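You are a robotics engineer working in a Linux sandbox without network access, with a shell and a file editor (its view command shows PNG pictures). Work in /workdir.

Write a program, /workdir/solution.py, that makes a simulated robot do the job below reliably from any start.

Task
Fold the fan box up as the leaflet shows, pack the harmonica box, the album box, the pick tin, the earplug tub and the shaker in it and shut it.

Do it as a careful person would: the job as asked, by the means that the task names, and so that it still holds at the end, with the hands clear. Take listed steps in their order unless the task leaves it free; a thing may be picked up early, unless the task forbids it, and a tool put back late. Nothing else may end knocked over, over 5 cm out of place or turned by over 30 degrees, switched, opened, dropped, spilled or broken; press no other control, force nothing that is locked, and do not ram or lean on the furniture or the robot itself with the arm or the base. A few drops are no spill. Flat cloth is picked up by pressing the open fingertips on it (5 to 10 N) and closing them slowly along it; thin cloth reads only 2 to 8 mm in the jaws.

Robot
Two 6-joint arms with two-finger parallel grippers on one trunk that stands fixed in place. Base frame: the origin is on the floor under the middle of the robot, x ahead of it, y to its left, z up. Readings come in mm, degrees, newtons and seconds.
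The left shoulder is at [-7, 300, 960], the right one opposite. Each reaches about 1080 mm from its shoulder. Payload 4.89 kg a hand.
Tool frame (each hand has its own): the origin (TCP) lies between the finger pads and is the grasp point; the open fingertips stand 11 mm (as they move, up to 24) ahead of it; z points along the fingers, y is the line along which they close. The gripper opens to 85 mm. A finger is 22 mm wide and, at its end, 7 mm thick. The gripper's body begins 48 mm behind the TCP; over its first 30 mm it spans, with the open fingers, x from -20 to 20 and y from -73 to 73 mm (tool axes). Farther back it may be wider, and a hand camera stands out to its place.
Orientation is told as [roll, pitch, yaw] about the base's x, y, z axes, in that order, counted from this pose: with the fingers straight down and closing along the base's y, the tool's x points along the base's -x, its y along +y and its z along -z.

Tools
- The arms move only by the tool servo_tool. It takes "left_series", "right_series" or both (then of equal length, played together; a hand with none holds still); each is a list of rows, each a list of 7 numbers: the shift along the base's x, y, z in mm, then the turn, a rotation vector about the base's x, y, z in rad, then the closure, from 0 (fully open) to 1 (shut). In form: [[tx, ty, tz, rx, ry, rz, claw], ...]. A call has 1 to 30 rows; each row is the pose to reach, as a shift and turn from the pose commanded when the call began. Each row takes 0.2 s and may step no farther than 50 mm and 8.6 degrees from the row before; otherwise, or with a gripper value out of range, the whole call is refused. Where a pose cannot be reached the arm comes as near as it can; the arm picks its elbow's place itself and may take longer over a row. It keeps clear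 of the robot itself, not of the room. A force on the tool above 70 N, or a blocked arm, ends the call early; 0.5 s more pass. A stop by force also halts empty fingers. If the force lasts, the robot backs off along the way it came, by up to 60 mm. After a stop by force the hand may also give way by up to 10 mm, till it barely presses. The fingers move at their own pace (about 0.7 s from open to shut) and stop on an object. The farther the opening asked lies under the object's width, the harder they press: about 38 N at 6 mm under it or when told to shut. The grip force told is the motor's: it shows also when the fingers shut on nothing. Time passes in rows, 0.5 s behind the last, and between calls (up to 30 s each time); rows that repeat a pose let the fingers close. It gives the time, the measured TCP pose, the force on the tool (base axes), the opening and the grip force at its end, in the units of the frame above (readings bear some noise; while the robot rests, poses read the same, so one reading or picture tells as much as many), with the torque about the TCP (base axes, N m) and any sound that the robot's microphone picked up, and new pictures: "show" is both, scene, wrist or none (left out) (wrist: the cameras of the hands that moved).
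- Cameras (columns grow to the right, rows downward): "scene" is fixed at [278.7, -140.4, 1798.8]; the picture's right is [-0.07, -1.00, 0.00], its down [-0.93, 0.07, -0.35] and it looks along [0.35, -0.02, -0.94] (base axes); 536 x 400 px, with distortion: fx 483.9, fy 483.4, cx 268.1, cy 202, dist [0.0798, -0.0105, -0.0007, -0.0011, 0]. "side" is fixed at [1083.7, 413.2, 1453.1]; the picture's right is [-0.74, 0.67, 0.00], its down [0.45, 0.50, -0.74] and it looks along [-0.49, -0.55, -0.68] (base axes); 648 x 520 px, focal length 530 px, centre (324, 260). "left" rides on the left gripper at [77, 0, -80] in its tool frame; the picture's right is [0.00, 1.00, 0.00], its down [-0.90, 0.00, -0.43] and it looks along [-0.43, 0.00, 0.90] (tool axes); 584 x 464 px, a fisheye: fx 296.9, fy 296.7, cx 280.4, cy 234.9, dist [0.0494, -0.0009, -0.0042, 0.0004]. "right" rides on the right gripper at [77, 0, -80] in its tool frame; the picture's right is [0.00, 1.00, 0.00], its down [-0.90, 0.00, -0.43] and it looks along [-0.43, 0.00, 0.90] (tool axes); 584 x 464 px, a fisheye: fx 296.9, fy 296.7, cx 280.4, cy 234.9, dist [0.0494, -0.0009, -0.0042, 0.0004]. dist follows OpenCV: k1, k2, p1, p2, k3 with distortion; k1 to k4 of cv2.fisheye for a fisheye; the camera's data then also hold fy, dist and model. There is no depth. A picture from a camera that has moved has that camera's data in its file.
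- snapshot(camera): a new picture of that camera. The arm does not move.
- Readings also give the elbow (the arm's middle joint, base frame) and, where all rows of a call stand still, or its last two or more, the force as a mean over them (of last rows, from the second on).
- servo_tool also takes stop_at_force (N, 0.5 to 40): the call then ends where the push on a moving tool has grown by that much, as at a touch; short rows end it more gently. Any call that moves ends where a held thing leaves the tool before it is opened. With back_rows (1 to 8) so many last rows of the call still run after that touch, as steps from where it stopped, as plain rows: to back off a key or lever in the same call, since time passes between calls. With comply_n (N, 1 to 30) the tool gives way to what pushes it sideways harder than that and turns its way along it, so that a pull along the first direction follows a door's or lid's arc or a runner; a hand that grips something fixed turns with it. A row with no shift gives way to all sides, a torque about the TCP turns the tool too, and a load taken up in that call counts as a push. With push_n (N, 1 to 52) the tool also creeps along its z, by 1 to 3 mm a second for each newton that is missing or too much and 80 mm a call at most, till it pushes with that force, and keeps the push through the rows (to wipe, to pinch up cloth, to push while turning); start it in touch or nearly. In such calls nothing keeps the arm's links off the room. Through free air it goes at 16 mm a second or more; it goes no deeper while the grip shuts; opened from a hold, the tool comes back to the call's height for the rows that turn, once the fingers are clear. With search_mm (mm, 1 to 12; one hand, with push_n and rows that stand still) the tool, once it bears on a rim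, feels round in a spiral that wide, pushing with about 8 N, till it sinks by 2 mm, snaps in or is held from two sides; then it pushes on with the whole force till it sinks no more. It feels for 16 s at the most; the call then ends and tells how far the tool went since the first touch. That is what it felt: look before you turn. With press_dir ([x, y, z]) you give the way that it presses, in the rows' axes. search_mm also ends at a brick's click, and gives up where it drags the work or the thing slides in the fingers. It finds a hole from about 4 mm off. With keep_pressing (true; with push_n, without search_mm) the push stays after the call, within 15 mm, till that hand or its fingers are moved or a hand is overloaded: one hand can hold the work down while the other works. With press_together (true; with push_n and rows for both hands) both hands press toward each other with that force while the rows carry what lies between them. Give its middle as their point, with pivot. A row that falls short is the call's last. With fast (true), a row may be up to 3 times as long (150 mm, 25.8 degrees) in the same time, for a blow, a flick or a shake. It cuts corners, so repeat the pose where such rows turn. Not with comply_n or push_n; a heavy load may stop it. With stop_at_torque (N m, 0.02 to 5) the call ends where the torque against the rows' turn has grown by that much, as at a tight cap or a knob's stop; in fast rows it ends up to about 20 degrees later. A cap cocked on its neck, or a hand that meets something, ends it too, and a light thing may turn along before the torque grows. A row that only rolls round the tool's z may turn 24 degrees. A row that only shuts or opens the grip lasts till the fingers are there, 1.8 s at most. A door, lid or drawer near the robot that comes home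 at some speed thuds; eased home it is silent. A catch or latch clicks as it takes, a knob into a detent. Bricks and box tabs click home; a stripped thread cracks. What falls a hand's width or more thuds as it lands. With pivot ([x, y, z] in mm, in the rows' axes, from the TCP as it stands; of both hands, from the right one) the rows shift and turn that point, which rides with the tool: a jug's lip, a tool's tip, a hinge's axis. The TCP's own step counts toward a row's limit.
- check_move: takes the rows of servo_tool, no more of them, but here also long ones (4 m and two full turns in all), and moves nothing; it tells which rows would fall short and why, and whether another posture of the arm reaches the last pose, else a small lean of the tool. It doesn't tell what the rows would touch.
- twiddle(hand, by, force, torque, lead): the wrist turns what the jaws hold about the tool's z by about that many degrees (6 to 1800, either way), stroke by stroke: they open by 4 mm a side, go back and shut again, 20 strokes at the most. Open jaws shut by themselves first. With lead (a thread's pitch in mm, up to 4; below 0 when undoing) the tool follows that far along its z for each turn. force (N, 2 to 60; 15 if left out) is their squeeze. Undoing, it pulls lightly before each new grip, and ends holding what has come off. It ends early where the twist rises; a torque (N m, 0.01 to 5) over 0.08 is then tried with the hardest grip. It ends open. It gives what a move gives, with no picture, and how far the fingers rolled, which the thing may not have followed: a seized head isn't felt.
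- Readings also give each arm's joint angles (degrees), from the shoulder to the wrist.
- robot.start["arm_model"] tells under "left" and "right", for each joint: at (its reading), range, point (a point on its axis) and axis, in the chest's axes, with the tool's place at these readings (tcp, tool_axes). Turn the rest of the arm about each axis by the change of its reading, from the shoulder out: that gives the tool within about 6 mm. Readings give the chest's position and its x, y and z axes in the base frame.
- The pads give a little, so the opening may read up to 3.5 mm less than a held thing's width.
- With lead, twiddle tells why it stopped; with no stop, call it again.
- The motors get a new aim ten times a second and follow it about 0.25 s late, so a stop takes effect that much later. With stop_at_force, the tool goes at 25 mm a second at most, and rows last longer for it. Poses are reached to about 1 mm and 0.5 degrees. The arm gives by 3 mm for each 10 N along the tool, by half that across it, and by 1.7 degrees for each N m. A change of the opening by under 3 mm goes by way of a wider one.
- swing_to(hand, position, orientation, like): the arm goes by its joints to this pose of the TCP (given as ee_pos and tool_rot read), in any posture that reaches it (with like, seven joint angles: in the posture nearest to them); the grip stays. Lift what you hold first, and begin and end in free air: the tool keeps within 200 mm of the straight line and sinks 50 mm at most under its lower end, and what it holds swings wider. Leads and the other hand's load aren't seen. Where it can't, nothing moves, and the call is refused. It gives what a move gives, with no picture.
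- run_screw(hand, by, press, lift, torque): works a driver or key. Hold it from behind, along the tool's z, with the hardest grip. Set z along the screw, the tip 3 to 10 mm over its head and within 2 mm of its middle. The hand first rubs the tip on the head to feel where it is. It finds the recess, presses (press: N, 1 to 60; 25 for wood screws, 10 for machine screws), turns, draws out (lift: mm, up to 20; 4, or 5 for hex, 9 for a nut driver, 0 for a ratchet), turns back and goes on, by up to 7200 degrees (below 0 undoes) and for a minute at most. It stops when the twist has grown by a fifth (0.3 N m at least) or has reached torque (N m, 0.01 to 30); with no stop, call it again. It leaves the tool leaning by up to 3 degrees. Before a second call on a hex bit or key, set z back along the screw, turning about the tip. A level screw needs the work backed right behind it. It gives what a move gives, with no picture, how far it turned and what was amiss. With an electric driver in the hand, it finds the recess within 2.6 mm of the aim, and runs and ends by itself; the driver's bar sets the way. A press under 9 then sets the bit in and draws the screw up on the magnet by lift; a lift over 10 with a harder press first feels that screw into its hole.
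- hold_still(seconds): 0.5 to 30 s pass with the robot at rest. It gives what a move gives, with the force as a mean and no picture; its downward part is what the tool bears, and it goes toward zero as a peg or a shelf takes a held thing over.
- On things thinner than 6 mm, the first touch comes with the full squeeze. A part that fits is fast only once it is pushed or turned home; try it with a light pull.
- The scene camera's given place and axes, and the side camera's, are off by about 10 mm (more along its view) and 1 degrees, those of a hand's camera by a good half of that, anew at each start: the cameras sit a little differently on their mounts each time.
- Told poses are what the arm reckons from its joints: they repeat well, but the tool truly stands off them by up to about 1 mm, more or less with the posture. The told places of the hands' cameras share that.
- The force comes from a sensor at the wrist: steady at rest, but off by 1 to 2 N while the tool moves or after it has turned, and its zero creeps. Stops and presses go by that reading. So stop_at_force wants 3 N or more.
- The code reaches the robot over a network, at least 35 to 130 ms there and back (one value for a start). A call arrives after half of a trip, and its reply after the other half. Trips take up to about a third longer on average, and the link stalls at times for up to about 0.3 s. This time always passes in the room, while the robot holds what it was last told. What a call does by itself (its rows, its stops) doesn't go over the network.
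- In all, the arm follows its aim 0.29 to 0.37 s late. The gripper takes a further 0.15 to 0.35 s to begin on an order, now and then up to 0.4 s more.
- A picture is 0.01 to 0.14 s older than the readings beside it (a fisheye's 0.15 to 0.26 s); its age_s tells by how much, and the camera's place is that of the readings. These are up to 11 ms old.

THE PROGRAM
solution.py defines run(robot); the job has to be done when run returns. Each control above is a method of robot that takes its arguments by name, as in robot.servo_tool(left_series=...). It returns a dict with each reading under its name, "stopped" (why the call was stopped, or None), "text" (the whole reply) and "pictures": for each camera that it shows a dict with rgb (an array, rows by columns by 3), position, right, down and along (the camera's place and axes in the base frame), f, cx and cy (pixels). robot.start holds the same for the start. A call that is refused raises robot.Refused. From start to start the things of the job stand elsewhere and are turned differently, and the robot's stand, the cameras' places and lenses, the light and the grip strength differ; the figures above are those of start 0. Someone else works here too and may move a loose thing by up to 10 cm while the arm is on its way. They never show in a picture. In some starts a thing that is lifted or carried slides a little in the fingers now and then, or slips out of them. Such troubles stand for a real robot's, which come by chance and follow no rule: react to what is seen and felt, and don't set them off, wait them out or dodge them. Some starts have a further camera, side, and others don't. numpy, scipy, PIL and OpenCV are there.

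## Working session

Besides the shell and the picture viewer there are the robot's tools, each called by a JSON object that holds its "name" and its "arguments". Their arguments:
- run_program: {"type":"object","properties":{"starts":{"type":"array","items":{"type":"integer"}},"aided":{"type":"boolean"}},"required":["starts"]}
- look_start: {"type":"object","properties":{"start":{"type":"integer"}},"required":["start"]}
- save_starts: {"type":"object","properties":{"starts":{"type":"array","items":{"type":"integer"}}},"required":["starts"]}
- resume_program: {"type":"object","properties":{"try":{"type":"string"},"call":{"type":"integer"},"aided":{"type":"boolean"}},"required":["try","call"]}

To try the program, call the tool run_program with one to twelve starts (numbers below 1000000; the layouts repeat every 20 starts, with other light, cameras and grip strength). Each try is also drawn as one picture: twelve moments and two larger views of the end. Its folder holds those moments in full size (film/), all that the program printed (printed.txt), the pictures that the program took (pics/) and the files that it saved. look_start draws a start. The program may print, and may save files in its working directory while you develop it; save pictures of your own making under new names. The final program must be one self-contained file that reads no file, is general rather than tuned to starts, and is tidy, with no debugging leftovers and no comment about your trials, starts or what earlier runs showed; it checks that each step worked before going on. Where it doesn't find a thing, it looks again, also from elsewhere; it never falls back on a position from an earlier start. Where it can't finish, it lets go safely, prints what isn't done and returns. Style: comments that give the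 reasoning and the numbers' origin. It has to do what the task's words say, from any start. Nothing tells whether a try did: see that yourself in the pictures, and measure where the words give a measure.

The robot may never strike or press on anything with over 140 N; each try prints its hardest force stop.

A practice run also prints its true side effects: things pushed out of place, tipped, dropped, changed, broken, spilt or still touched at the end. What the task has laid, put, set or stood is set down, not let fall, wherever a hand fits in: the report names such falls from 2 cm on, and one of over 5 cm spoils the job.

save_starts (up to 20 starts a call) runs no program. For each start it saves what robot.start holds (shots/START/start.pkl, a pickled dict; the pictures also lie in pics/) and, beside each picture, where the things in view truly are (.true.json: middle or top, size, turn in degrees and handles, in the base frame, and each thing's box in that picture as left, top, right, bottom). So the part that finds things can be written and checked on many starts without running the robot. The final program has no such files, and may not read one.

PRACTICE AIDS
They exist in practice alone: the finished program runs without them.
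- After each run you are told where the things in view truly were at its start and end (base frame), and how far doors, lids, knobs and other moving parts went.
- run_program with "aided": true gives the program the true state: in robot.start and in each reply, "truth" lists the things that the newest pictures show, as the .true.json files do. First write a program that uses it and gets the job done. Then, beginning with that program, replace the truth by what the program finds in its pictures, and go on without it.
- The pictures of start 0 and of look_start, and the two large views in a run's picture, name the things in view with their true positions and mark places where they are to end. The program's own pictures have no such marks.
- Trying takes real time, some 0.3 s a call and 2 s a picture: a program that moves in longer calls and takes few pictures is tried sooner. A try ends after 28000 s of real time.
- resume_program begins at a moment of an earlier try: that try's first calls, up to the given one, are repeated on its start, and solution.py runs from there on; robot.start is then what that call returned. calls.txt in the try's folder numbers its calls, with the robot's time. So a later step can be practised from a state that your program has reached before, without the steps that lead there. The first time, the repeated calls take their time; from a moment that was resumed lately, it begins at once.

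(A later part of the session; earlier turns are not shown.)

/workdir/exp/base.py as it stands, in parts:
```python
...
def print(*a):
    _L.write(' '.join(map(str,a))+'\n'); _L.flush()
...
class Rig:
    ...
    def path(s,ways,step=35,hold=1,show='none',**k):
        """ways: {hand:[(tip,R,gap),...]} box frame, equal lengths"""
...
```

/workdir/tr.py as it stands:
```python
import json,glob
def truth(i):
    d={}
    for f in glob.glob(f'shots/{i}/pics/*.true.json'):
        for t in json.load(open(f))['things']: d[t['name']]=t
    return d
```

View /workdir/start0/pics/000_scene.png

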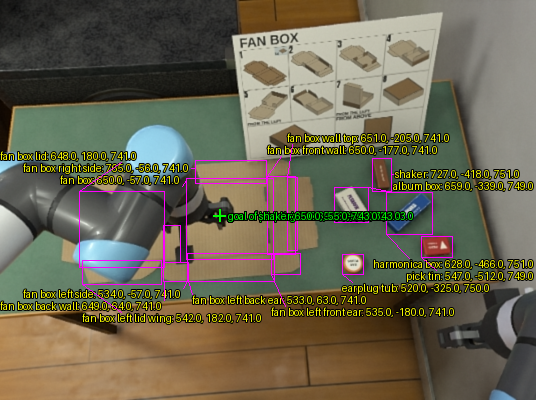

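```bash
cd /workdir && ls runs runs/024_start3 runs/017_start3/pics | head -150; cat runs/017_start3/log.txt
```

```text
runs:
002_start0
003_start3
004_start3
005_start3
006_start3
007_start3
008_start3
009_start3
010_start3
011_start3
012_start3
013_start3
014_start3
015_start3
016_start3
017_start3
018_start3
019_start3
020_start3
021_start3
022_start3
023_start3
024_start3

runs/017_start3/pics:
000_left.json
000_left.png
000_right.json
000_right.png
000_scene.json
000_scene.png
000_side.json
000_side.png
012_left.json
012_left.png
012_right.json
012_right.png
026_left.json
026_left.png
026_scene.json
026_scene.png
038_left.json
038_left.png
038_right.json
038_right.png
051_left.json
051_left.png
057_left.json
057_left.png
058_left.json
058_left.png
058_right.json
058_right.png
058_scene.json
058_scene.png
065_right.json
065_right.png
071_right.json
071_right.png
072_right.json
072_right.png
072_scene.json
072_scene.png
073_side.json
073_side.png
080_left.json
080_left.png
080_right.json
080_right.png
084_right.json
084_right.png
085_side.json
085_side.png
089_right.json
089_right.png
091_side.json
091_side.png
092_left.json
092_left.png
094_right.json
094_right.png
095_side.json
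095_side.png
096_left.json
096_left.png
097_right.json
097_right.png
098_side.json
098_side.png
099_left.json
099_left.png
100_right.json
100_right.png
101_side.json
101_side.png
102_left.json
102_left.png
103_right.json
103_right.png
105_side.json
105_side.png
106_left.json
106_left.png
107_right.json
107_right.png
108_side.json
108_side.png
109_left.json
109_left.png

runs/024_start3:
calls.txt
film
film.png
hist.pkl
log.txt
pics
printed.txt
solution.py
frame [576.8  19.8 740. ] 1.22
hold t=8.0 R[ 10.2 -10.4   3.8] F[-9.3 -1.5 39.6]  box[577, 20, 741] 1 t0
touch t=11.5 L[-87.4   0.    2.3] F[-1.   0.4  3.5]  box[577, 20, 741] 1 t0
low t=15.0 L[-156.9   -0.     0.5] F[-0.2 -0.1  1.3]  box[577, 20, 741] 1 t0
press t=16.9 L[-149.1   -0.     0.6] F[-18.9   0.9   3.3] R[ 11.3 -10.4   3.8] F[ 2.5 -0.6 35.8]  box[578, 20, 741] 1 t0
lift t=19.4 L[-135.2    0.2   31.6] F[-22.8   3.7  12.4] R[ 13.1 -10.5   3.9] F[ 7.8 -0.6 34.1] LS=41 box[579, 20, 741] 1 t0
rel t=22.0 L[-159.    -0.4    3.1] F[0.3 0.4 0.3] LS=16 box[579, 20, 741] 1 t0
over t=26.3 L[-71.1  14.3  19.4] F[-16.8   2.4  20.7] LS=147 LFE=-27 LBE=-27 box[581, 20, 741] 1 t0
held t=34.9 L[-68.4  14.4  14.4] F[-7.7  0.7 10. ] LS=158 LFE=-68 LBE=-68 box[581, 20, 741] 1 t0
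rel t=37.6 L[-122.8   14.9   75.4] F[-0.7 -0.6 -0.4] LS=93 LFE=-37 LBE=-37 box[581, 20, 741] 1 t0
hold t=41.3 R[ 29.9 -60.3   4. ] F[-3.  -0.8 10.9] LS=93 LFE=-37 LBE=-37 box[579, 20, 741] 1 t0
grip t=47.0 L[-89.9  19.1  17.4] F[ 1.9  1.3 -3.8] LS=89 LFE=-37 LBE=-37 box[578, 19, 742] 1 t0
2.9
moved t=51.5 L[-91.9  19.8  17.7] F[-0.3  1.8 -3.7] LS=90 LFE=-37 LBE=-37 box[549, 90, 742] 0 t0
free t=53.6 L[-92.2  19.6  79.8] F[-0.9  1.9 -4.8] LS=90 LFE=-37 LBE=-37 box[549, 90, 741] 0 t0
frame [549.4  90.2 740. ] -0.16
hold t=63.4 R[-9.5 -9.9  3.9] F[-8.4 -4.  36.9] LS=90 LFE=-37 box[550, 90, 741] 0 t0
touch t=67.5 L[86.7 -0.2  2.5] F[-0.6  0.4  5.2] LS=90 LFE=-37 box[550, 90, 741] 0 t0
low t=70.1 L[156.3  -0.2   0.8] F[-0.2  0.2  0.5] LS=90 LFE=-37 box[550, 90, 741] 0 t0
press t=72.0 L[150.6  -0.1   3.3] F[22.3 -1.5  0.9] R[-9.2 -9.7  3.9] F[-14.2  -3.8  39.2] LS=90 RS=2 LFE=-37 box[550, 90, 741] 0 t0
lift t=74.6 L[135.2  -0.2  35.7] F[14.8  0.3  8.1] R[-9.3 -9.7  3.8] F[-13.6  -3.2  38.9] LS=90 RS=47 LFE=-37 box[550, 90, 741] 0 t0
rel t=77.1 L[159.5  -0.3   3.1] F[ 0.2 -0.6  0.6] LS=90 RS=19 LFE=-37 box[550, 91, 741] 0 t0
over t=81.5 L[73.9 15.  21.8] F[12.   1.6 18.3] LS=90 RS=146 LFE=-37 RFE=-23 RBE=-23 box[550, 91, 741] 0 t0
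held t=90.2 L[70.5 14.9 16.3] F[ 7.9 -0.7  8.9] LS=90 RS=157 LFE=-37 RFE=-65 RBE=-65 box[550, 91, 741] 0 t0
rel t=92.9 L[122.2  15.   75. ] F[-0.8 -0.3  0.2] LS=90 RS=92 LFE=-37 RFE=-34 RBE=-34 box[550, 91, 741] 0 t0
hold t=96.8 R[  0.2 -49.7   4. ] F[-5.9 -1.7 23.9] LS=90 RS=92 LFE=-37 RFE=-34 RBE=-34 box[549, 90, 741] 0 t0
frame [549.2  90.2 740. ] 0.0
ear0 t=100.3 L[140.6 129.1  25.8] F[-0.9  1.6 -3.9] LS=90 RS=92 LFE=-37 RFE=-34 RBE=-34 box[549, 90, 741] 0 t0
ear2 t=106.0 L[109.7  64.8  26.2] F[-0.8  2.9 -3.2] LS=90 RS=86 LFE=-37 RFE=-34 RBE=157 box[549, 90, 741] 0 t0
ear3 t=109.2 L[85.7 61.  26.1] F[-0.5  1.2 -3.8] LS=90 RS=89 LFE=-37 RFE=-34 RBE=164 box[549, 90, 741] 0 t0
16.0 0.4
ear4 t=111.9 L[ 97.1 103.4  75.3] F[-0.7  1.9 -4.7] LS=90 RS=84 LFE=-37 RFE=-34 RBE=93 box[549, 90, 741] 0 t0
ear0 t=114.6 L[-140.8  128.9   26.1] F[-0.6  2.1 -3.6] LS=90 RS=84 LFE=-37 RFE=-34 LBE=-37 box[549, 90, 741] 0 t0
ear2 t=120.5 L[-109.4   65.    25.3] F[ 0.   2.1 -3.8] LS=88 RS=84 LFE=-37 RFE=-34 LBE=158 box[549, 90, 741] 0 t0
ear3 t=123.6 L[-85.4  61.4  25.8] F[-0.9  2.  -4.3] LS=89 RS=84 LFE=-37 RFE=-34 LBE=163 box[549, 90, 741] 0 t0
16.4 0.0
ear4 t=126.4 L[-97.7 103.   74.5] F[-0.3  1.7 -4.5] LS=86 RS=84 LFE=-37 RFE=-34 LBE=92 box[549, 90, 741] 0 t0
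frame [549.4  90.4 740. ] 0.3
hold t=135.1 L[ 1.  45.2  3.5] F[-11.3  -0.3  37.3] LS=86 RS=84 RFE=-34 LBE=92 RBE=93 box[549, 90, 741] 0 t0
ear0 t=137.2 R[ 140.3 -129.5   26.7] F[-0.9  1.5 -1.2] LS=86 RS=84 RFE=-34 LBE=92 RBE=93 box[549, 90, 741] 0 t0
ear2 t=143.8 R[109.3 -65.4  26.2] F[-2.4  1.3 -1.6] LS=86 RS=86 RFE=156 LBE=92 RBE=93 box[550, 90, 741] 0 t0
ear3 t=146.9 R[ 86.2 -61.7  25.7] F[ 0.3  0.8 -2.8] LS=86 RS=88 RFE=164 LBE=92 RBE=93 box[550, 90, 741] 0 t0
16.0 1.1
ear4 t=149.7 R[  97.6 -103.5   75. ] F[-0.5  1.5 -1.8] LS=86 RS=85 RFE=94 LBE=92 RBE=93 box[550, 90, 741] 0 t0
ear0 t=152.4 R[-140.3 -129.9   26. ] F[-1.   1.6 -2. ] LS=86 RS=85 LFE=-36 LBE=92 RBE=93 box[550, 90, 741] 0 t0
ear2 t=158.2 R[-109.9  -65.5   25.7] F[-0.3  1.  -2. ] LS=88 RS=85 LFE=157 LBE=92 RBE=93 box[550, 90, 741] 0 t0
ear3 t=161.3 R[-85.  -61.3  25.8] F[-1.7  1.4 -2.1] LS=89 RS=85 LFE=163 LBE=92 RBE=93 box[550, 90, 741] 0 t0
16.4 0.4
ear4 t=164.1 R[ -96.9 -104.2   74.7] F[-0.7  1.5 -1.6] LS=84 RS=85 LFE=92 LBE=92 RBE=93 box[550, 90, 741] 0 t0
frame [549.8  90.4 740. ] 0.15
touch t=169.3 R[   0.4 -140.     2.6] F[-1.7  0.8  4.1] RS=85 LFE=92 RFE=94 LBE=92 RBE=93 box[550, 90, 741] 0 t0
low t=172.1 R[   0.8 -214.7    0.5] F[-0.9  1.5 -2.3] LS=84 RS=85 LFE=92 LBE=92 RBE=93 box[550, 90, 741] 0 t0
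press t=174.0 L[ 1.6 45.5  3.5] F[-8.1  5.1 36.1] R[   0.  -208.2   -0. ] F[ -0.8 -11.8  -0.8] LS=84 RS=85 LFE=92 LBE=92 RBE=93 box[550, 90, 741] 0 t0
lift t=177.9 L[ 1.7 46.   3.4] F[-5.4  7.3 35. ] R[   0.5 -189.1   39.3] F[ -2.6 -10.3   6.9] LS=84 RS=85 LFE=92 LBE=92 RBE=93 WT=15 IW=39 box[550, 91, 741] 0 t0
rel t=180.4 R[   0.4 -217.7    2.9] F[-1.3  1.3 -1.8] LS=84 RS=85 LFE=92 LBE=92 RBE=93 WT=1 IW=14 box[550, 91, 741] 0 t0
(-196, 5, 35) t=184.8 R[   0.7 -197.8    5.2] F[-0.4 -4.3  1.8] LS=84 RS=85 LFE=92 LBE=92 RBE=93 WT=1 IW=14 box[550, 91, 741] 0 t0
(-90, 80, 10) t=191.1 R[  0.7 -90.6  80.8] F[ 1.2 -1.2  2.6] RS=85 LFE=92 RFE=94 LBE=92 RBE=93 FW=71 WT=16 IW=47 box[550, 91, 741] 0 t0
(-68, 72, 0) t=193.3 R[  0.8 -68.1  73.3] F[ 0.7 -0.6  3.1] RS=85 LFE=92 RFE=94 LBE=92 RBE=93 FW=87 WT=17 IW=50 box[550, 91, 741] 0 t0
(-68, 72, 0, 50) t=195.8 R[  0.4 -93.   73.1] F[-0.2  0.3  3. ] RS=85 LFE=92 RFE=94 LBE=92 RBE=93 FW=90 WT=15 IW=48 box[550, 91, 741] 0 t0
(-62, 62, 0, 50) t=197.3 R[  0.3 -87.1  63.9] F[ 1.3 -0.4  3.9] RS=85 LFE=93 RFE=94 LBE=92 RBE=93 FW=91 WT=18 IW=58 box[550, 91, 741] 0 t0
(-60, 52, 0, 48) t=199.4 R[  0.4 -83.6  53.1] F[0.1 0.2 4.2] RS=84 LFE=93 RFE=94 LBE=92 RBE=93 FW=91 WT=20 IW=74 box[551, 91, 741] 0 t0
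(-60, 42, 0, 42) t=201.6 R[  0.7 -81.2  43.2] F[-0.2 -0.1  4. ] RS=84 LFE=93 RFE=94 LBE=92 RBE=93 FW=91 WT=19 IW=92 box[551, 91, 741] 0 t0
(-66, 32, 0, 33) t=204.2 R[  0.  -81.7  33. ] F[0.2 0.8 3.5] RS=85 LFE=89 RFE=90 LBE=92 RBE=93 FW=88 WT=17 IW=112 box[551, 91, 741] 0 t0
(-76, 26, 0, 22) t=205.6 R[  0.2 -85.6  27.1] F[-0.1  5.9  2.1] RS=86 LFE=90 RFE=90 LBE=92 RBE=93 FW=90 WT=18 IW=127 box[551, 91, 741] 0 t0
(-84, 24, 0, 14) t=208.3 R[  0.4 -89.   25.7] F[-0.7  8.7  3.7] RS=87 LFE=90 RFE=90 LBE=92 RBE=93 FW=90 WT=35 IW=125 box[551, 91, 741] 0 t0
(-90, 24, 0, 7) t=210.8 R[  0.3 -92.3  23.7] F[-0.2  7.3  1.8] RS=87 LFE=90 RFE=90 LBE=92 RBE=93 FW=91 WT=53 IW=123 box[551, 91, 741] 0 t0
time_s: 210.8
left_ee_pos: [551.5, 150.3, 763.2]
left_tool_rot: [-35.6, -0.5, 0.3]
left_contact_force: [-3.4, 1.0, 36.0]
left_mean force: [-3.31, 0.86, 35.85]
left_moment: [-0.2, -0.09, 0.16]
left_finger_gap: 0.0
left_gripper_force: 26.7
left_joint angles: [-0.6, 32.7, 0.0, 123.4, 156.4, 54.4, -0.3]
left_elbow: [289.8, 415.0, 1317.9]
right_ee_pos: [550.3, -1.9, 788.2]
right_tool_rot: [0.0, -0.2, 0.3]
right_contact_force: [0.0, 5.5, 0.4]
right_mean force: [-0.26, 7.34, 1.78]
right_moment: [-0.02, 0.02, -0.03]
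right_finger_gap: 10.4
right_gripper_force: 15.2
right_joint angles: [28.5, 36.0, 0.0, 98.4, 134.5, 90.1, 28.1]
right_elbow: [276.0, -295.0, 1304.1]
right joints allow a turn about the tool's z of: [140.0, -200.0]
chest position: [-0.6, -0.1, 960.0]
chest axes: [[1.0, 0.0, 0.0007], [0.0, 1.0, 0.0001], [-0.0007, -0.0001, 1.0]]
(-93.3, 24, 0, 0) t=212.9 R[  0.4 -93.1  23. ] F[-0.2  4.8 -0.3] RS=88 LFE=90 RFE=90 LBE=92 RBE=93 FW=91 WT=58 IW=122 box[551, 91, 741] 0 t0
time_s: 212.9
left_ee_pos: [551.5, 150.3, 763.2]
left_tool_rot: [-35.6, -0.5, 0.3]
left_contact_force: [-3.2, 1.1, 36.1]
left_mean force: [-3.47, 1.03, 36.1]
left_moment: [-0.21, -0.08, 0.16]
left_finger_gap: 0.0
left_gripper_force: 27.1
left_joint angles: [-0.6, 32.7, 0.0, 123.4, 156.4, 54.4, -0.3]
left_elbow: [289.8, 415.0, 1317.9]
right_ee_pos: [550.4, -2.6, 787.5]
right_tool_rot: [-0.2, -0.2, 0.3]
right_contact_force: [-0.4, 4.7, -0.4]
right_mean force: [-0.19, 4.84, -0.29]
right_moment: [-0.18, -0.02, -0.04]
right_finger_gap: 9.2
right_gripper_force: 35.2
right_joint angles: [28.5, 36.1, 0.0, 98.3, 134.5, 90.2, 28.2]
right_elbow: [277.1, -294.9, 1304.0]
right joints allow a turn about the tool's z of: [140.0, -200.0]
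chest position: [-0.6, -0.2, 960.0]
chest axes: [[1.0, 0.0, 0.0007], [0.0, 1.0, 0.0001], [-0.0007, -0.0001, 1.0]]
(-70, 24, 0, 46) t=214.7 R[  0.6 -93.4  24.4] F[0.7 1.6 1.6] RS=88 LFE=89 RFE=89 LBE=92 RBE=93 FW=87 WT=41 IW=104 box[551, 91, 741] 0 t0
```

```bash
cd /workdir && cat runs/019_start3/log.txt | head -40; cat runs/024_start3/log.txt; cat shots/3/pics/000_scene.true.json | head -c 5000
```

```text
slid t=215.7 R[ 58.6 -91.6  23.5] F[-5.1  4.6  0.6] LS=88 RS=88 LFE=90 LBE=92 RBE=93 FW=90 WT=49 IW=122 box[551, 90, 741] 0 t0
above t=220.6 L[-69.4 -92.   60.1] F[ 2.   1.2 -2.2] R[ 61.  -92.9  23.5] F[-0.2  0.3  0. ] LS=88 RS=88 LFE=90 LBE=92 RBE=93 FW=90 WT=49 IW=122 box[553, 89, 742] 0 t0
press54 t=222.5 L[-69.6 -91.6  55.3] F[1.4 1.4 1.1] R[ 61.  -92.8  23.5] F[0.5 0.3 0.1] LS=88 RS=88 LFE=90 LBE=92 RBE=93 FW=90 WT=49 IW=122 box[553, 89, 741] 0 t0
12.8 4.8
press50 t=224.0 L[-69.6 -91.8  54.7] F[0.4 2.8 8.7] R[ 61.1 -92.9  23.5] F[ 0.8 -0.   0.1] LS=88 RS=88 LFE=90 LBE=92 RBE=93 FW=90 WT=49 IW=122 box[553, 89, 742] 0 t0
12.4 4.8
press46 t=225.6 L[-69.6 -92.3  54.1] F[-0.8  4.  18.4] R[ 61.1 -93.1  23.5] F[ 1.5 -0.6 -0.2] LS=88 RS=88 LFE=90 LBE=92 RBE=93 FW=90 WT=51 IW=121 BW=-1 box[553, 89, 743] 1 t1
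12.4 4.0
   ! ['stopped in row 4 (right hand): the held thing left the tool; the commanded pose is now the measured one'] 'stopped in row 4 (right hand): the held thing left the tool; the commanded pose is now the measured one'
press42 t=228.4 L[-69.6 -92.4  52.6] F[-1.9  5.8 25.8] R[ 60.6 -93.7  23.7] F[ 4.1 -0.8 -1.5] LS=88 RS=88 LFE=90 LBE=92 RBE=93 FW=90 WT=70 IW=105 BW=-1 box[553, 89, 743] 1 t1
12.1 2.4
pinch t=230.6 L[-69.6 -92.   52.4] F[-1.3  7.3 25.4] R[ 60.4 -93.8  23.7] F[ 1.4 -2.6 -0.3] LS=88 RS=88 LFE=90 LBE=92 RBE=93 FW=90 WT=72 IW=108 BW=-1 box[552, 89, 743] 1 t1
   ! ['heard: click, click'] None
open t=232.9 L[-69.3 -92.8  51.3] F[-0.3  3.9 21.9] R[ 59.7 -93.3  23.8] F[0.2 0.5 0.3] LS=89 RS=89 LFE=90 LBE=92 RBE=93 FW=90 WT=84 IW=95 BW=-2 box[552, 89, 744] 1 t1
off t=235.1 L[-69.7  49.   98.7] F[ 1.8  0.9 -2.8] R[ 60.  -93.3  23.5] F[0.3 0.1 0.3] LS=89 RS=89 LBE=92 RBE=93 FW=89 WT=84 IW=95 box[552, 89, 742] 1 t0
(22, 30) t=241.3 R[  0.1 -93.5  22.3] F[0.6 0.4 0.2] LS=89 RS=89 LFE=90 LBE=92 RBE=93 FW=89 WT=84 IW=95 box[552, 89, 742] 1 t0
30.4 0.0
(22, 0) t=243.8 R[  0.1 -93.5  21.6] F[0.3 0.3 0.1] LS=89 RS=89 LFE=90 LBE=92 RBE=93 FW=90 WT=83 IW=97 box[553, 91, 742] 1 t0
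9.5 35.2
frame [553.1 -20.3 740. ] 0.22
hold t=260.2 R[  9.8 234.6   3.6] F[-7. -5. 33.] LS=89 RS=89 LBE=92 RBE=93 box[553, -20, 742] 0 t0
touch t=263.5 L[-81.5 247.5   2.5] F[-0.7  0.9  8.9] LS=89 RS=89 LBE=92 RBE=93 box[553, -20, 742] 0 t0
low t=266.1 L[-143.9  247.4   -0.5] F[-0.1 -0.1  0.7] LS=89 RS=89 LBE=92 RBE=93 box[553, -20, 742] 0 t0
press t=268.0 L[-136.3  248.    -0.3] F[-19.5  -0.5   4.9] R[ 10.7 234.6   3.7] F[ 4.2 -2.5 30.4] LS=89 RS=89 LBE=92 RBE=93 box[554, -20, 742] 0 t0
lift t=270.6 L[-126.4  248.2   22.8] F[-25.9   3.3   9.1] R[ 13.7 234.3   3.9] F[12.2 -1.3 29.3] LS=89 RS=89 LBE=92 RBE=93 LW=35 box[556, -20, 742] 0 t0
rel t=272.9 L[-146.9  246.8    1.8] F[ 0.1 -0.   0.4] LS=89 RS=89 LBE=92 RBE=93 LW=13 box[556, -20, 742] 0 t0
over t=276.7 L[-72.9 247.1  18.2] F[-4.2 -1.3  5.5] LS=89 RS=89 LBE=92 RBE=93 LW=141 box[557, -20, 742] 0 t0
rel t=279.2 L[-117.4  247.3   74.3] F[-0.2 -0.4 -0.5] LS=89 RS=89 LBE=92 RBE=93 LW=72 box[557, -20, 742] 0 t0
hold t=283.1 R[-10.2 234.5   3.9] F[-6.6 -5.4 33.2] LS=89 RS=89 LBE=92 RBE=93 LW=72 box[554, -20, 742] 0 t0
frame [554.4 -20.4 740. ] -0.14
touch t=289.1 L[ 81.8 247.3   2.1] F[-0.2  0.2  5.9] LS=89 RS=89 LBE=92 RBE=93 LW=72 box[554, -20, 742] 0 t0
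low t=291.7 L[143.6 247.1  -0. ] F[-0.4 -0.3  0.4] LS=89 RS=89 LBE=92 RBE=93 LW=72 box[554, -20, 742] 0 t0
press t=293.6 L[137.5 247.6   2.1] F[23.7 -1.7 -0.3] R[-13.  234.8   3.9] F[-15.6  -5.6  35.7] LS=89 RS=89 LBE=92 RBE=93 LW=72 RW=4 box[555, -20, 742] 0 t0
lift t=296.3 L[125.8 247.8  28.8] F[16.9  0.5 10.3] R[-13.  234.8   4. ] F[-15.4  -5.2  34.7] LS=89 RS=89 LBE=92 RBE=93 LW=72 RW=47 box[555, -20, 742] 0 t0
rel t=298.7 L[146.5 247.    2.1] F[-0.4  0.7  0.5] LS=89 RS=89 LBE=92 RBE=93 LW=72 RW=20 box[555, -20, 742] 0 t0
over t=302.4 L[ 74.  247.4  18.5] F[3.6 0.1 2.7] LS=89 RS=89 LBE=92 RBE=93 LW=72 RW=146 box[555, -20, 742] 0 t0
rel t=305.0 L[117.7 247.9  74. ] F[-0.1 -0.4  0.1] LS=89 RS=89 LBE=92 RBE=93 LW=72 RW=74 box[555, -20, 742] 0 t0
hold t=308.9 R[ -0.4 215.1   3.6] F[-7.6 -4.8 33.7] LS=89 RS=89 LBE=92 RBE=93 LW=72 RW=74 box[555, -20, 741] 0 t0
frame [554.8 -20.3 740. ] -0.05
touch t=316.3 L[ -0.2 322.2   2.1] F[-3.6  3.   3.5] LS=89 RS=89 LBE=92 RBE=93 LW=72 RW=74 box[555, -20, 742] 0 t0
touch t=263.5 L[-81.7 247.1   2.3] F[-1.4  1.1  6.8] LS=89 RS=89 LBE=92 RBE=93 box[553, -20, 742] 0 t0
low t=266.1 L[-143.6  247.3   -0.3] F[-0.3 -0.1  0.4] LS=89 RS=89 LBE=92 RBE=93 box[553, -20, 742] 0 t0
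press t=268.0 L[-136.5  247.7   -0.3] F[-20.6  -0.6   7.8] R[ 10.8 234.6   3.9] F[ 3.6 -2.7 30.3] LS=89 RS=89 LBE=92 RBE=93 box[554, -20, 742] 0 t0
lift t=270.5 L[-126.7  248.2   22.5] F[-26.3   3.2   9.1] R[ 13.4 234.4   3.5] F[11.7 -1.  29. ] LS=89 RS=89 LBE=92 RBE=93 LW=35 box[555, -20, 742] 0 t0
rel t=272.9 L[-146.8  247.1    1.9] F[ 0.1 -0.   0.5] LS=89 RS=89 LBE=92 RBE=93 LW=12 box[555, -20, 742] 0 t0
over t=275.9 L[-91.5 246.9  28.8] F[-6.3 -2.1  0.9] LS=89 RS=89 LBE=92 RBE=93 LW=94 box[556, -20, 742] 0 t0
rel t=278.2 L[-123.1  247.    73.5] F[-0.3 -0.4 -0.1] LS=89 RS=89 LBE=92 RBE=93 LW=47 box[556, -20, 742] 0 t0
hold t=282.1 R[-10.1 234.5   3.7] F[-6.8 -5.  33. ] LS=89 RS=89 LBE=92 RBE=93 LW=47 box[554, -20, 742] 0 t0
frame [554.2 -20.3 740. ] -0.11
touch t=288.3 L[ 81.5 247.6   2.4] F[-3.6  0.6  6.5] LS=89 RS=89 LBE=92 RBE=93 LW=47 box[554, -20, 742] 0 t0
low t=290.9 L[143.4 247.4  -0. ] F[-0.4 -0.1  0.2] LS=89 RS=89 LBE=92 RBE=93 LW=47 box[554, -20, 742] 0 t0
press t=292.8 L[137.8 247.7   2.4] F[22.9 -0.   0.2] R[-12.4 234.5   3.7] F[-12.4  -5.9  35. ] LS=89 RS=89 LBE=92 RBE=93 LW=47 RW=4 box[554, -20, 742] 0 t0
lift t=295.3 L[125.9 247.7  28.9] F[16.8  0.2  9. ] R[-12.4 234.6   3.7] F[-11.9  -5.4  34.4] LS=89 RS=89 LBE=92 RBE=93 LW=47 RW=47 box[554, -20, 742] 0 t0
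rel t=297.7 L[146.7 247.1   2.9] F[-0.4 -0.   0.3] LS=89 RS=89 LBE=92 RBE=93 LW=47 RW=20 box[554, -20, 742] 0 t0
over t=300.7 L[ 91.8 247.2  29.3] F[ 4.9 -0.9 -0.7] LS=89 RS=89 LBE=92 RBE=93 LW=47 RW=105 box[554, -20, 742] 0 t0
rel t=303.1 L[122.5 247.1  74. ] F[-0.8 -0.1  0. ] LS=89 RS=89 LBE=92 RBE=93 LW=46 RW=53 box[554, -20, 742] 0 t0
hold t=307.0 R[ -0.3 215.    3.5] F[-7.7 -4.6 33.9] LS=89 RS=89 LBE=92 RBE=93 LW=46 RW=53 box[554, -20, 741] 0 t0
frame [554.2 -19.8 740. ] -0.14
touch t=314.2 L[ -0.2 322.4   2.3] F[-2.3  2.5  3.1] LS=89 RS=89 LBE=92 RBE=93 LW=46 RW=53 box[554, -20, 742] 0 t0
low t=316.8 L[ -0.7 382.3  -0.6] F[-0.3  2.  -3.6] LS=89 RS=89 LBE=92 RBE=93 LW=46 RW=53 box[554, -20, 742] 0 t0
press t=318.7 L[  0.7 377.3  -0. ] F[-0.4 30.1 -4. ] R[  0.7 213.2   3.4] F[ -6.3 -14.8  34.7] LS=89 RS=89 LBE=92 RBE=93 LW=46 RW=53 box[555, -21, 742] 0 t0
lift t=321.3 L[  0.7 365.6  28.4] F[-3.  21.1  9.4] R[  0.9 213.2   3.4] F[ -4.8 -14.5  34.1] LS=89 RS=89 LBE=92 RBE=93 LW=46 RW=53 FL=46 box[555, -21, 742] 0 t0
rel t=323.6 L[  0.5 384.7   2.1] F[-0.9  1.9 -3.5] LS=89 RS=89 LBE=92 RBE=93 LW=46 RW=53 FL=20 box[555, -21, 742] 0 t0
over t=327.8 L[  0.4 310.5   7.3] F[-1.8  4.3 -1.1] LS=89 RS=89 LBE=92 RBE=93 LW=46 RW=53 FL=169 box[555, -21, 742] 0 t0
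held t=336.4 L[  0.5 310.4   7. ] F[-1.1  4.3 -1.5] LS=89 RS=89 LBE=92 RBE=93 LW=46 RW=53 FL=170 box[555, -21, 742] 0 t0
rel t=339.3 L[  0.  362.5  74.2] F[-0.9  1.9 -4.5] LS=89 RS=89 LBE=92 RBE=93 LW=46 RW=53 FL=102 box[555, -21, 742] 0 t0
frame [554.6 -21.4 740. ] -0.26
hold t=346.0 R[30.6 -2.1  4.5] F[-2.7 -0.5 28.8] LS=89 RS=89 LFE=90 RBE=93 FW=90 WT=90 IW=90 FL=102 box[555, -22, 742] 0 t0
wing t=351.9 L[-85.7 261.   14.7] F[-0.3 -0.   3.3] R[30.7 -2.   4.3] F[-1.9  1.5 27.4] LS=90 RS=90 RBE=93 FW=90 WT=92 IW=89 LW=89 FL=102 box[555, -22, 741] 0 t0
3.2
lid t=355.4 L[-86.7  79.8 165.7] F[-1.   4.6 -7.5] R[30.8 -1.7  4.3] F[-2.8  0.8 28. ] RS=90 RBE=93 FW=90 WT=93 IW=88 BW=90 LID=1 LW=89 FL=102 box[555, -22, 742] 0 t0
lidrel t=365.9 L[-98.7 214.  191.6] F[-0.2  2.4 -3.7] R[31.1 -1.6  4.1] F[-1.9 -0.2 27.3] LS=90 RS=90 LFE=90 RBE=93 FW=90 WT=94 IW=87 LW=50 FL=102 box[553, -23, 741] 1 t0
frame [553.4 -22.6 740. ] 0.91
album box 43.9 33.3
album box t=379.6 R[-38.7 -38.4   8.5] F[0.4 0.5 0.1] LS=90 RS=90 LFE=90 LBE=92 RBE=93 FW=89 WT=92 IW=87 BW=38 box[553, -23, 741] 1 t0
pick tin 40.0 34.7
pick tin t=390.7 R[ 41.5 -40.3   8.9] F[0.3 0.2 0. ] LS=90 RS=90 LBE=92 RBE=93 FW=89 WT=92 IW=87 BW=38 FL=102 box[553, -23, 741] 1 t0
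shaker 28.1 34.1
shaker t=403.4 R[-37.3  15.7   8.7] F[0.7 0.7 0.4] LS=90 RS=90 LBE=92 RBE=93 FW=89 WT=92 IW=87 BW=38 FL=102 box[553, -23, 741] 1 t0
earplug tub 41.2 33.6
earplug tub t=416.4 R[41.4 20.4  8.9] F[-0.9  1.3 -1.5] LS=90 RS=90 LBE=92 RBE=93 FW=89 WT=92 IW=87 BW=38 FL=102 box[553, -23, 741] 1 t0
harmonica box 30.8 34.2
harmonica box t=430.0 R[-1.  60.9  8.5] F[ 0.9  0.2 -0.1] LS=90 RS=90 LBE=92 RBE=93 FW=89 WT=92 IW=87 BW=38 box[553, -23, 741] 1 t0
ready t=438.0 L[-84.4 354.7  72.4] F[-2.5  2.7 -0.6] R[ -0.1 -94.1  27.8] F[0.4 0.2 0.6] LS=90 RS=90 LFE=90 FW=90 WT=92 IW=89 LW=50 FL=102 box[553, -23, 742] 1 t0
(90, 22, 20) t=446.1 L[-83.8  42.7 169.9] F[-0.   2.8 -0.2] R[ -0.  -94.3  27.8] F[-0.2 -0.8  1.1] LS=90 RS=90 LFE=90 FW=90 WT=92 IW=89 LID=21 LW=50 FL=102 box[553, -23, 742] 1 t0
free t=450.4 L[-83.9  42.8 170. ] F[ 0.   2.8 -0.7] R[132.7  21.1 167.5] F[ 0.1 -0.   1.3] LS=90 RS=90 LBE=92 RBE=93 BW=91 LID=21 LW=50 RW=53 FL=102 box[553, -24, 741] 1 t0
(90, 22, 20, -100) t=452.6 L[-61.9  43.5 169.8] F[-3.   1.4 -0.5] R[110.3  20.6 167.1] F[ 2.4 -0.   0.9] LS=90 RS=90 LBE=92 RBE=93 BW=91 LID=19 LW=60 RW=71 FL=102 box[554, -28, 741] 2 t0
(90, 22, 20, -82) t=454.9 L[-45.5  43.3 169.8] F[-7.3  2.  -1.1] R[ 95.   20.2 168.1] F[ 7.8 -0.6  1.8] LS=90 RS=90 LBE=92 RBE=93 BW=91 LID=19 LW=86 RW=112 FL=102 box[559, -29, 741] 1 t0
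(90, 42, 0, -82) t=457.8 L[-44.9   4.9 144.9] F[-5.4  2.3 -1.1] R[ 94.2 -16.3 134.3] F[ 6.5 -1.1  1.4] LS=90 RS=90 LBE=92 WT=90 BW=91 LID=40 LW=88 RW=112 FL=102 box[559, -27, 741] 2 t0
(90, 48, 0, -82) t=459.5 L[-45.1  -4.5 134.6] F[-6.   4.4  0.9] R[ 94.6 -25.  122.5] F[ 7.7 -2.5 -0.7] LS=90 RS=90 LFE=90 LBE=92 WT=90 LID=46 LW=88 RW=110 FL=102 box[558, -27, 742] 2 t0
(90, 62, 0, -82) t=461.9 L[-44.3 -21.7 104.9] F[-5.3  3.7  1.5] R[ 94.4 -39.6  90.6] F[ 6.9 -2.5  0.5] LS=90 RS=90 LFE=90 WT=90 IW=89 LID=60 LW=88 RW=110 FL=102 box[557, -25, 742] 2 t0
(90, 62, 0, -104) t=464.2 L[-64.8 -21.7 103.3] F[ 0.9  1.3 -2.6] R[114.  -38.7  90.3] F[-0.1 -0.2  0.7] LS=90 RS=90 LFE=90 WT=90 IW=89 LID=61 LW=87 RW=87 FL=102 box[550, -26, 741] 2 t0
(90, 72, 0, -104) t=468.8 L[-64.2 -29.6  80.7] F[ 1.8  2.5 -0.8] R[  -0.  -170.5   62.1] F[ 0.2 -0.8  1.5] LS=89 LFE=90 LBE=92 FW=89 WT=90 IW=89 LID=71 LW=87 FL=102 box[551, -27, 741] 2 t0
(90, 80, 0, -104) t=470.4 L[-63.9 -32.3  61.4] F[ 1.1  0.8 -0.9] R[  -0.  -170.5   62.1] F[ 0.3 -0.6  1.4] LS=89 LFE=90 LBE=92 FW=89 WT=90 IW=89 LID=79 LW=88 FL=101 box[550, -27, 741] 2 t0
(90, 86, 0, -104) t=471.9 L[-63.  -33.3  46.3] F[ 1.2  1.8 -1.2] R[  -0.  -170.5   62.1] F[ 0.4 -0.7  1.2] LS=89 LFE=90 LBE=92 FW=89 WT=90 IW=89 LID=85 LW=88 FL=101 box[550, -27, 741] 2 t0
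(90, 92, 0, -104) t=473.4 L[-63.1 -32.6  32.6] F[0.9 0.9 0.3] R[  -0.  -170.5   62.2] F[-0.  -0.7  1.1] LS=89 LFE=90 LBE=92 FW=89 WT=90 IW=89 LID=91 LW=88 FL=101 box[551, -27, 741] 2 t0
(90, 85, 0, -104) t=485.7 L[-63.5 -33.3  48.8] F[ 1.3  1.2 -3. ] R[  -0.  -170.5   62.1] F[-0.4 -0.1  0.8] LS=89 LFE=90 LBE=92 FW=89 WT=90 IW=89 LID=91 LW=88 FL=101 box[551, -27, 741] 2 t0
(90, 60, 0, -104) t=488.0 L[-65.1 -19.9 107.8] F[ 0.   1.2 -2.5] R[   0.1 -170.4   62.1] F[-0.1 -0.3  0.9] LS=89 LFE=90 LBE=92 FW=89 WT=90 IW=89 LID=91 LW=88 FL=101 box[551, -27, 741] 2 t0
wait t=503.9 L[-65.1 -19.9 107.8] F[ 0.6  0.7 -2.5] R[  -0.  -170.4   62.1] F[-0.  -0.6  1. ] LS=89 LBE=92 FW=89 WT=90 IW=89 BW=91 LID=91 LW=88 FL=101 box[551, -27, 741] 2 t0
wait t=519.6 L[-65.1 -19.9 107.8] F[ 1.   1.  -2.6] R[   0.1 -170.4   62.1] F[ 0.2 -0.7  1.3] LS=89 LBE=92 FW=89 WT=90 IW=89 BW=91 LID=91 LW=88 FL=101 box[551, -27, 741] 2 t0
{"time_s": 0.0, "things": [{"name": "fan box", "centre": [577.0, 20.0, 741.0], "size": [183.0, 193.0, 3.0], "yaw": 1.0, "tilt": 0, "foot_top_z": [740.0, 743.0], "box": [212, 167, 287, 238]}, {"name": "harmonica box", "centre": [567.0, -400.0, 751.0], "size": [106.0, 31.0, 23.0], "yaw": 107.0, "tilt": 0, "foot_top_z": [740.0, 763.0], "box": [382, 181, 426, 207]}, {"name": "fan box inside", "top": [577.0, 21.0, 743.0], "size": [156.0, 156.0], "yaw": 1.0}, {"name": "album box", "centre": [662.0, -233.0, 749.0], "size": [70.0, 45.0, 18.0], "yaw": 90.0, "tilt": 0, "foot_top_z": [740.0, 758.0], "box": [325, 156, 352, 175]}, {"name": "pick tin", "centre": [511.0, -273.0, 749.0], "size": [58.0, 40.0, 18.0], "yaw": -18.0, "tilt": 0, "foot_top_z": [740.0, 758.0], "box": [349, 205, 368, 229]}, {"name": "earplug tub", "centre": [584.0, -268.0, 750.0], "size": [42.0, 42.0, 21.0], "yaw":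 -86.0, "tilt": 0, "foot_top_z": [740.0, 761.0], "box": [346, 183, 362, 200]}, {"name": "shaker", "centre": [647.0, -404.0, 751.0], "size": [75.0, 28.0, 22.0], "yaw": -58.0, "tilt": 0, "foot_top_z": [740.0, 762.0], "box": [387, 154, 415, 178]}, {"name": "fan box left side", "centre": [461.0, 17.0, 741.0], "moves": "turns", "axis": [-0.02, 1.0, 0.0], "pivot": [485.0, 18.0, 741.0], "now": 0.0, "shut_open": [90.0, 0.0], "box": [216, 232, 287, 255]}, {"name": "fan box back wall", "centre": [574.0, 140.0, 741.0], "moves": "turns", "axis": [1.0, 0.02, 0.0], "pivot": [575.0, 116.0, 741.0], "now": -0.0, "shut_open": [90.0, 0.0], "box": [195, 199, 215, 240]}, {"name": "fan box right side", "centre": [692.0, 22.0, 741.0], "moves": "turns", "axis": [0.02, -1.0, 0.0], "pivot": [668.0, 22.0, 741.0], "now": 0.0, "shut_open": [90.0, 0.0], "box": [224, 151, 279, 172]}, {"name": "fan box left back ear", "centre": [459.0, 137.0, 741.0], "handles": [[468.0, 158.0, 741.0]], "moves": "turns", "axis": [1.0, 0.02, 0.0], "pivot": [458.0, 110.0, 741.0], "now": 0.0, "shut_open": [90.0, 0.0], "box": [195, 239, 216, 256]}, {"name": "fan box front wall", "centre": [579.0, -101.0, 741.0], "moves": "turns", "axis": [-1.0, -0.02, 0.0], "pivot": [579.0, -77.0, 741.0], "now": -0.0, "shut_open": [90.0, 0.0], "box": [280, 165, 305, 232]}, {"name": "fan box right back ear", "centre": [689.0, 142.0, 741.0], "handles": [[685.0, 163.0, 741.0]], "moves": "turns", "axis": [1.0, 0.02, 0.0], "pivot": [691.0, 115.0, 741.0], "now": 0.0, "shut_open": [90.0, 0.0]}, {"name": "fan box wall top", "centre": [580.0, -128.0, 741.0], "moves": "turns", "axis": [-1.0, -0.02, 0.0], "pivot": [580.0, -125.0, 741.0], "now": -0.0, "shut_open": [90.0, 0.0], "box": [298, 167, 307, 229]}, {"name": "fan box left front ear", "centre": [464.0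, -105.0, 741.0], "handles": [[474.0, -128.0, 741.0]], "moves": "turns", "axis": [-1.0, -0.02, 0.0], "pivot": [462.0, -76.0, 741.0], "now": -0.0, "shut_open": [90.0, 0.0], "box": [286, 231, 309, 249]}, {"name": "fan box right front ear", "centre": [695.0, -100.0, 741.0], "handles": [[691.0, -123.0, 741.0]], "moves": "turns", "axis": [-1.0, -0.02, 0.0], "pivot": [695.0, -71.0, 741.0], "now": -0.0, "shut_open": [90.0, 0.0], "box": [278, 150, 300, 167]}]}
```

```bash
cd /workdir && python3 - <<'E'
import cv2,numpy as np,glob
fs=['012_left','012_right','026_left','038_left','038_right','058_left','058_right','072_right','080_left']
ims=[cv2.imread(f'runs/017_start3/pics/{f}.png') for f in fs]
for im,f in zip(ims,fs): cv2.putText(im,f,(5,18),0,.6,(0,255,255),2)
cv2.imwrite('view/a.png',np.vstack([np.hstack(ims[i:i+3]) for i in (0,3,6)]))
E
python3 - <<'E'
import sys; sys.path.insert(0,'/workdir')
import os; os.chdir('/workdir')
from tr import truth
for i in range(20):
    t=truth(i); b=t.get('fan box')
    print(i,b and (b['centre'][:2],b['yaw']),' '.join(f"{n[:3]}({t[n]['centre'][0]:.0f},{t[n]['centre'][1]:.0f},{t[n]['yaw']:.0f})" for n in ('harmonica box','album box','pick tin','earplug tub','shaker') if n in t), {n for n in t if not n.startswith('fan box') and n not in ('harmonica box','album box','pick tin','earplug tub','shaker')})
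E
cat runs/024_start3/printed.txt | head
```

```text
0 ([650.0, -57.0], 0.0) har(628,-466,-53) alb(659,-339,-157) pic(547,-512,91) ear(520,-325,88) sha(727,-418,2) set()
1 ([506.0, 14.0], -12.0) har(446,-345,-22) alb(430,-249,-33) pic(523,-267,-164) ear(488,-469,88) sha(608,-421,100) set()
2 ([559.0, -60.0], -8.0) har(467,-313,81) alb(645,-320,-24) pic(624,-416,73) ear(544,-328,24) sha(639,-542,71) set()
3 ([577.0, 20.0], 1.0) har(567,-400,107) alb(662,-233,90) pic(511,-273,-18) ear(584,-268,-86) sha(647,-404,-58) set()
4 ([551.0, 7.0], -2.0) har(550,-263,-7) alb(619,-421,-85) pic(672,-320,22) ear(670,-224,-150) sha(526,-356,-8) set()
5 ([624.0, -41.0], 10.0) har(555,-365,11) alb(691,-538,-21) pic(523,-454,122) ear(621,-451,45) sha(655,-353,-80) set()
6 ([569.0, -2.0], -20.0) har(488,-287,-85) alb(632,-262,22) pic(650,-346,118) ear(568,-378,-68) sha(486,-394,-13) set()
7 ([634.0, -21.0], 16.0) har(571,-282,23) alb(687,-465,-104) pic(559,-379,-113) ear(682,-368,-139) sha(730,-258,-90) set()
8 ([614.0, 41.0], 14.0) har(640,-283,89) alb(715,-264,-15) pic(541,-213,-97) ear(569,-369,-158) sha(664,-400,137) set()
9 ([541.0, -44.0], -2.0) har(447,-297,11) alb(617,-437,7) pic(487,-365,-3) ear(423,-482,-5) sha(636,-288,-133) set()
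10 ([634.0, 1.0], 1.0) har(597,-315,-119) alb(694,-497,-117) pic(502,-379,108) ear(581,-446,134) sha(755,-304,110) set()
11 ([668.0, 19.0], -8.0) har(602,-483,93) alb(708,-403,-12) pic(654,-278,100) ear(622,-375,64) sha(745,-316,178) set()
12 ([789.0, -48.0], -8.0) har(849,-438,178) alb(754,-318,85) pic(672,-298,-51) ear(858,-294,-162) sha(715,-450,136) set()
13 ([545.0, -38.0], -21.0) har(409,-348,-104) alb(612,-343,-36) pic(560,-439,171) ear(427,-541,-165) sha(578,-554,31) set()
14 ([669.0, 19.0], -17.0) har(609,-318,-95) alb(726,-240,-43) pic(533,-405,-6) ear(536,-267,110) sha(732,-410,-40) set()
15 ([518.0, -50.0], -22.0) har(613,-438,-1) alb(587,-314,19) pic(466,-417,-86) ear(475,-342,-111) sha(515,-510,43) set()
16 ([782.0, 56.0], 14.0) har(741,-410,158) alb(705,-249,127) pic(715,-334,0) ear(850,-258,2) sha(849,-399,-78) set()
17 ([800.0, 46.0], -29.0) har(707,-243,-154) alb(820,-428,155) pic(725,-435,15) ear(868,-197,-21) sha(759,-341,-179) set()
18 ([556.0, -6.0], -3.0) har(551,-232,-179) alb(510,-461,166) pic(662,-372,-176) ear(694,-292,152) sha(599,-298,-148) set()
19 ([566.0, 29.0], -2.0) har(457,-267,71) alb(582,-239,-18) pic(531,-445,130) ear(563,-327,-104) sha(441,-404,57) set()
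```

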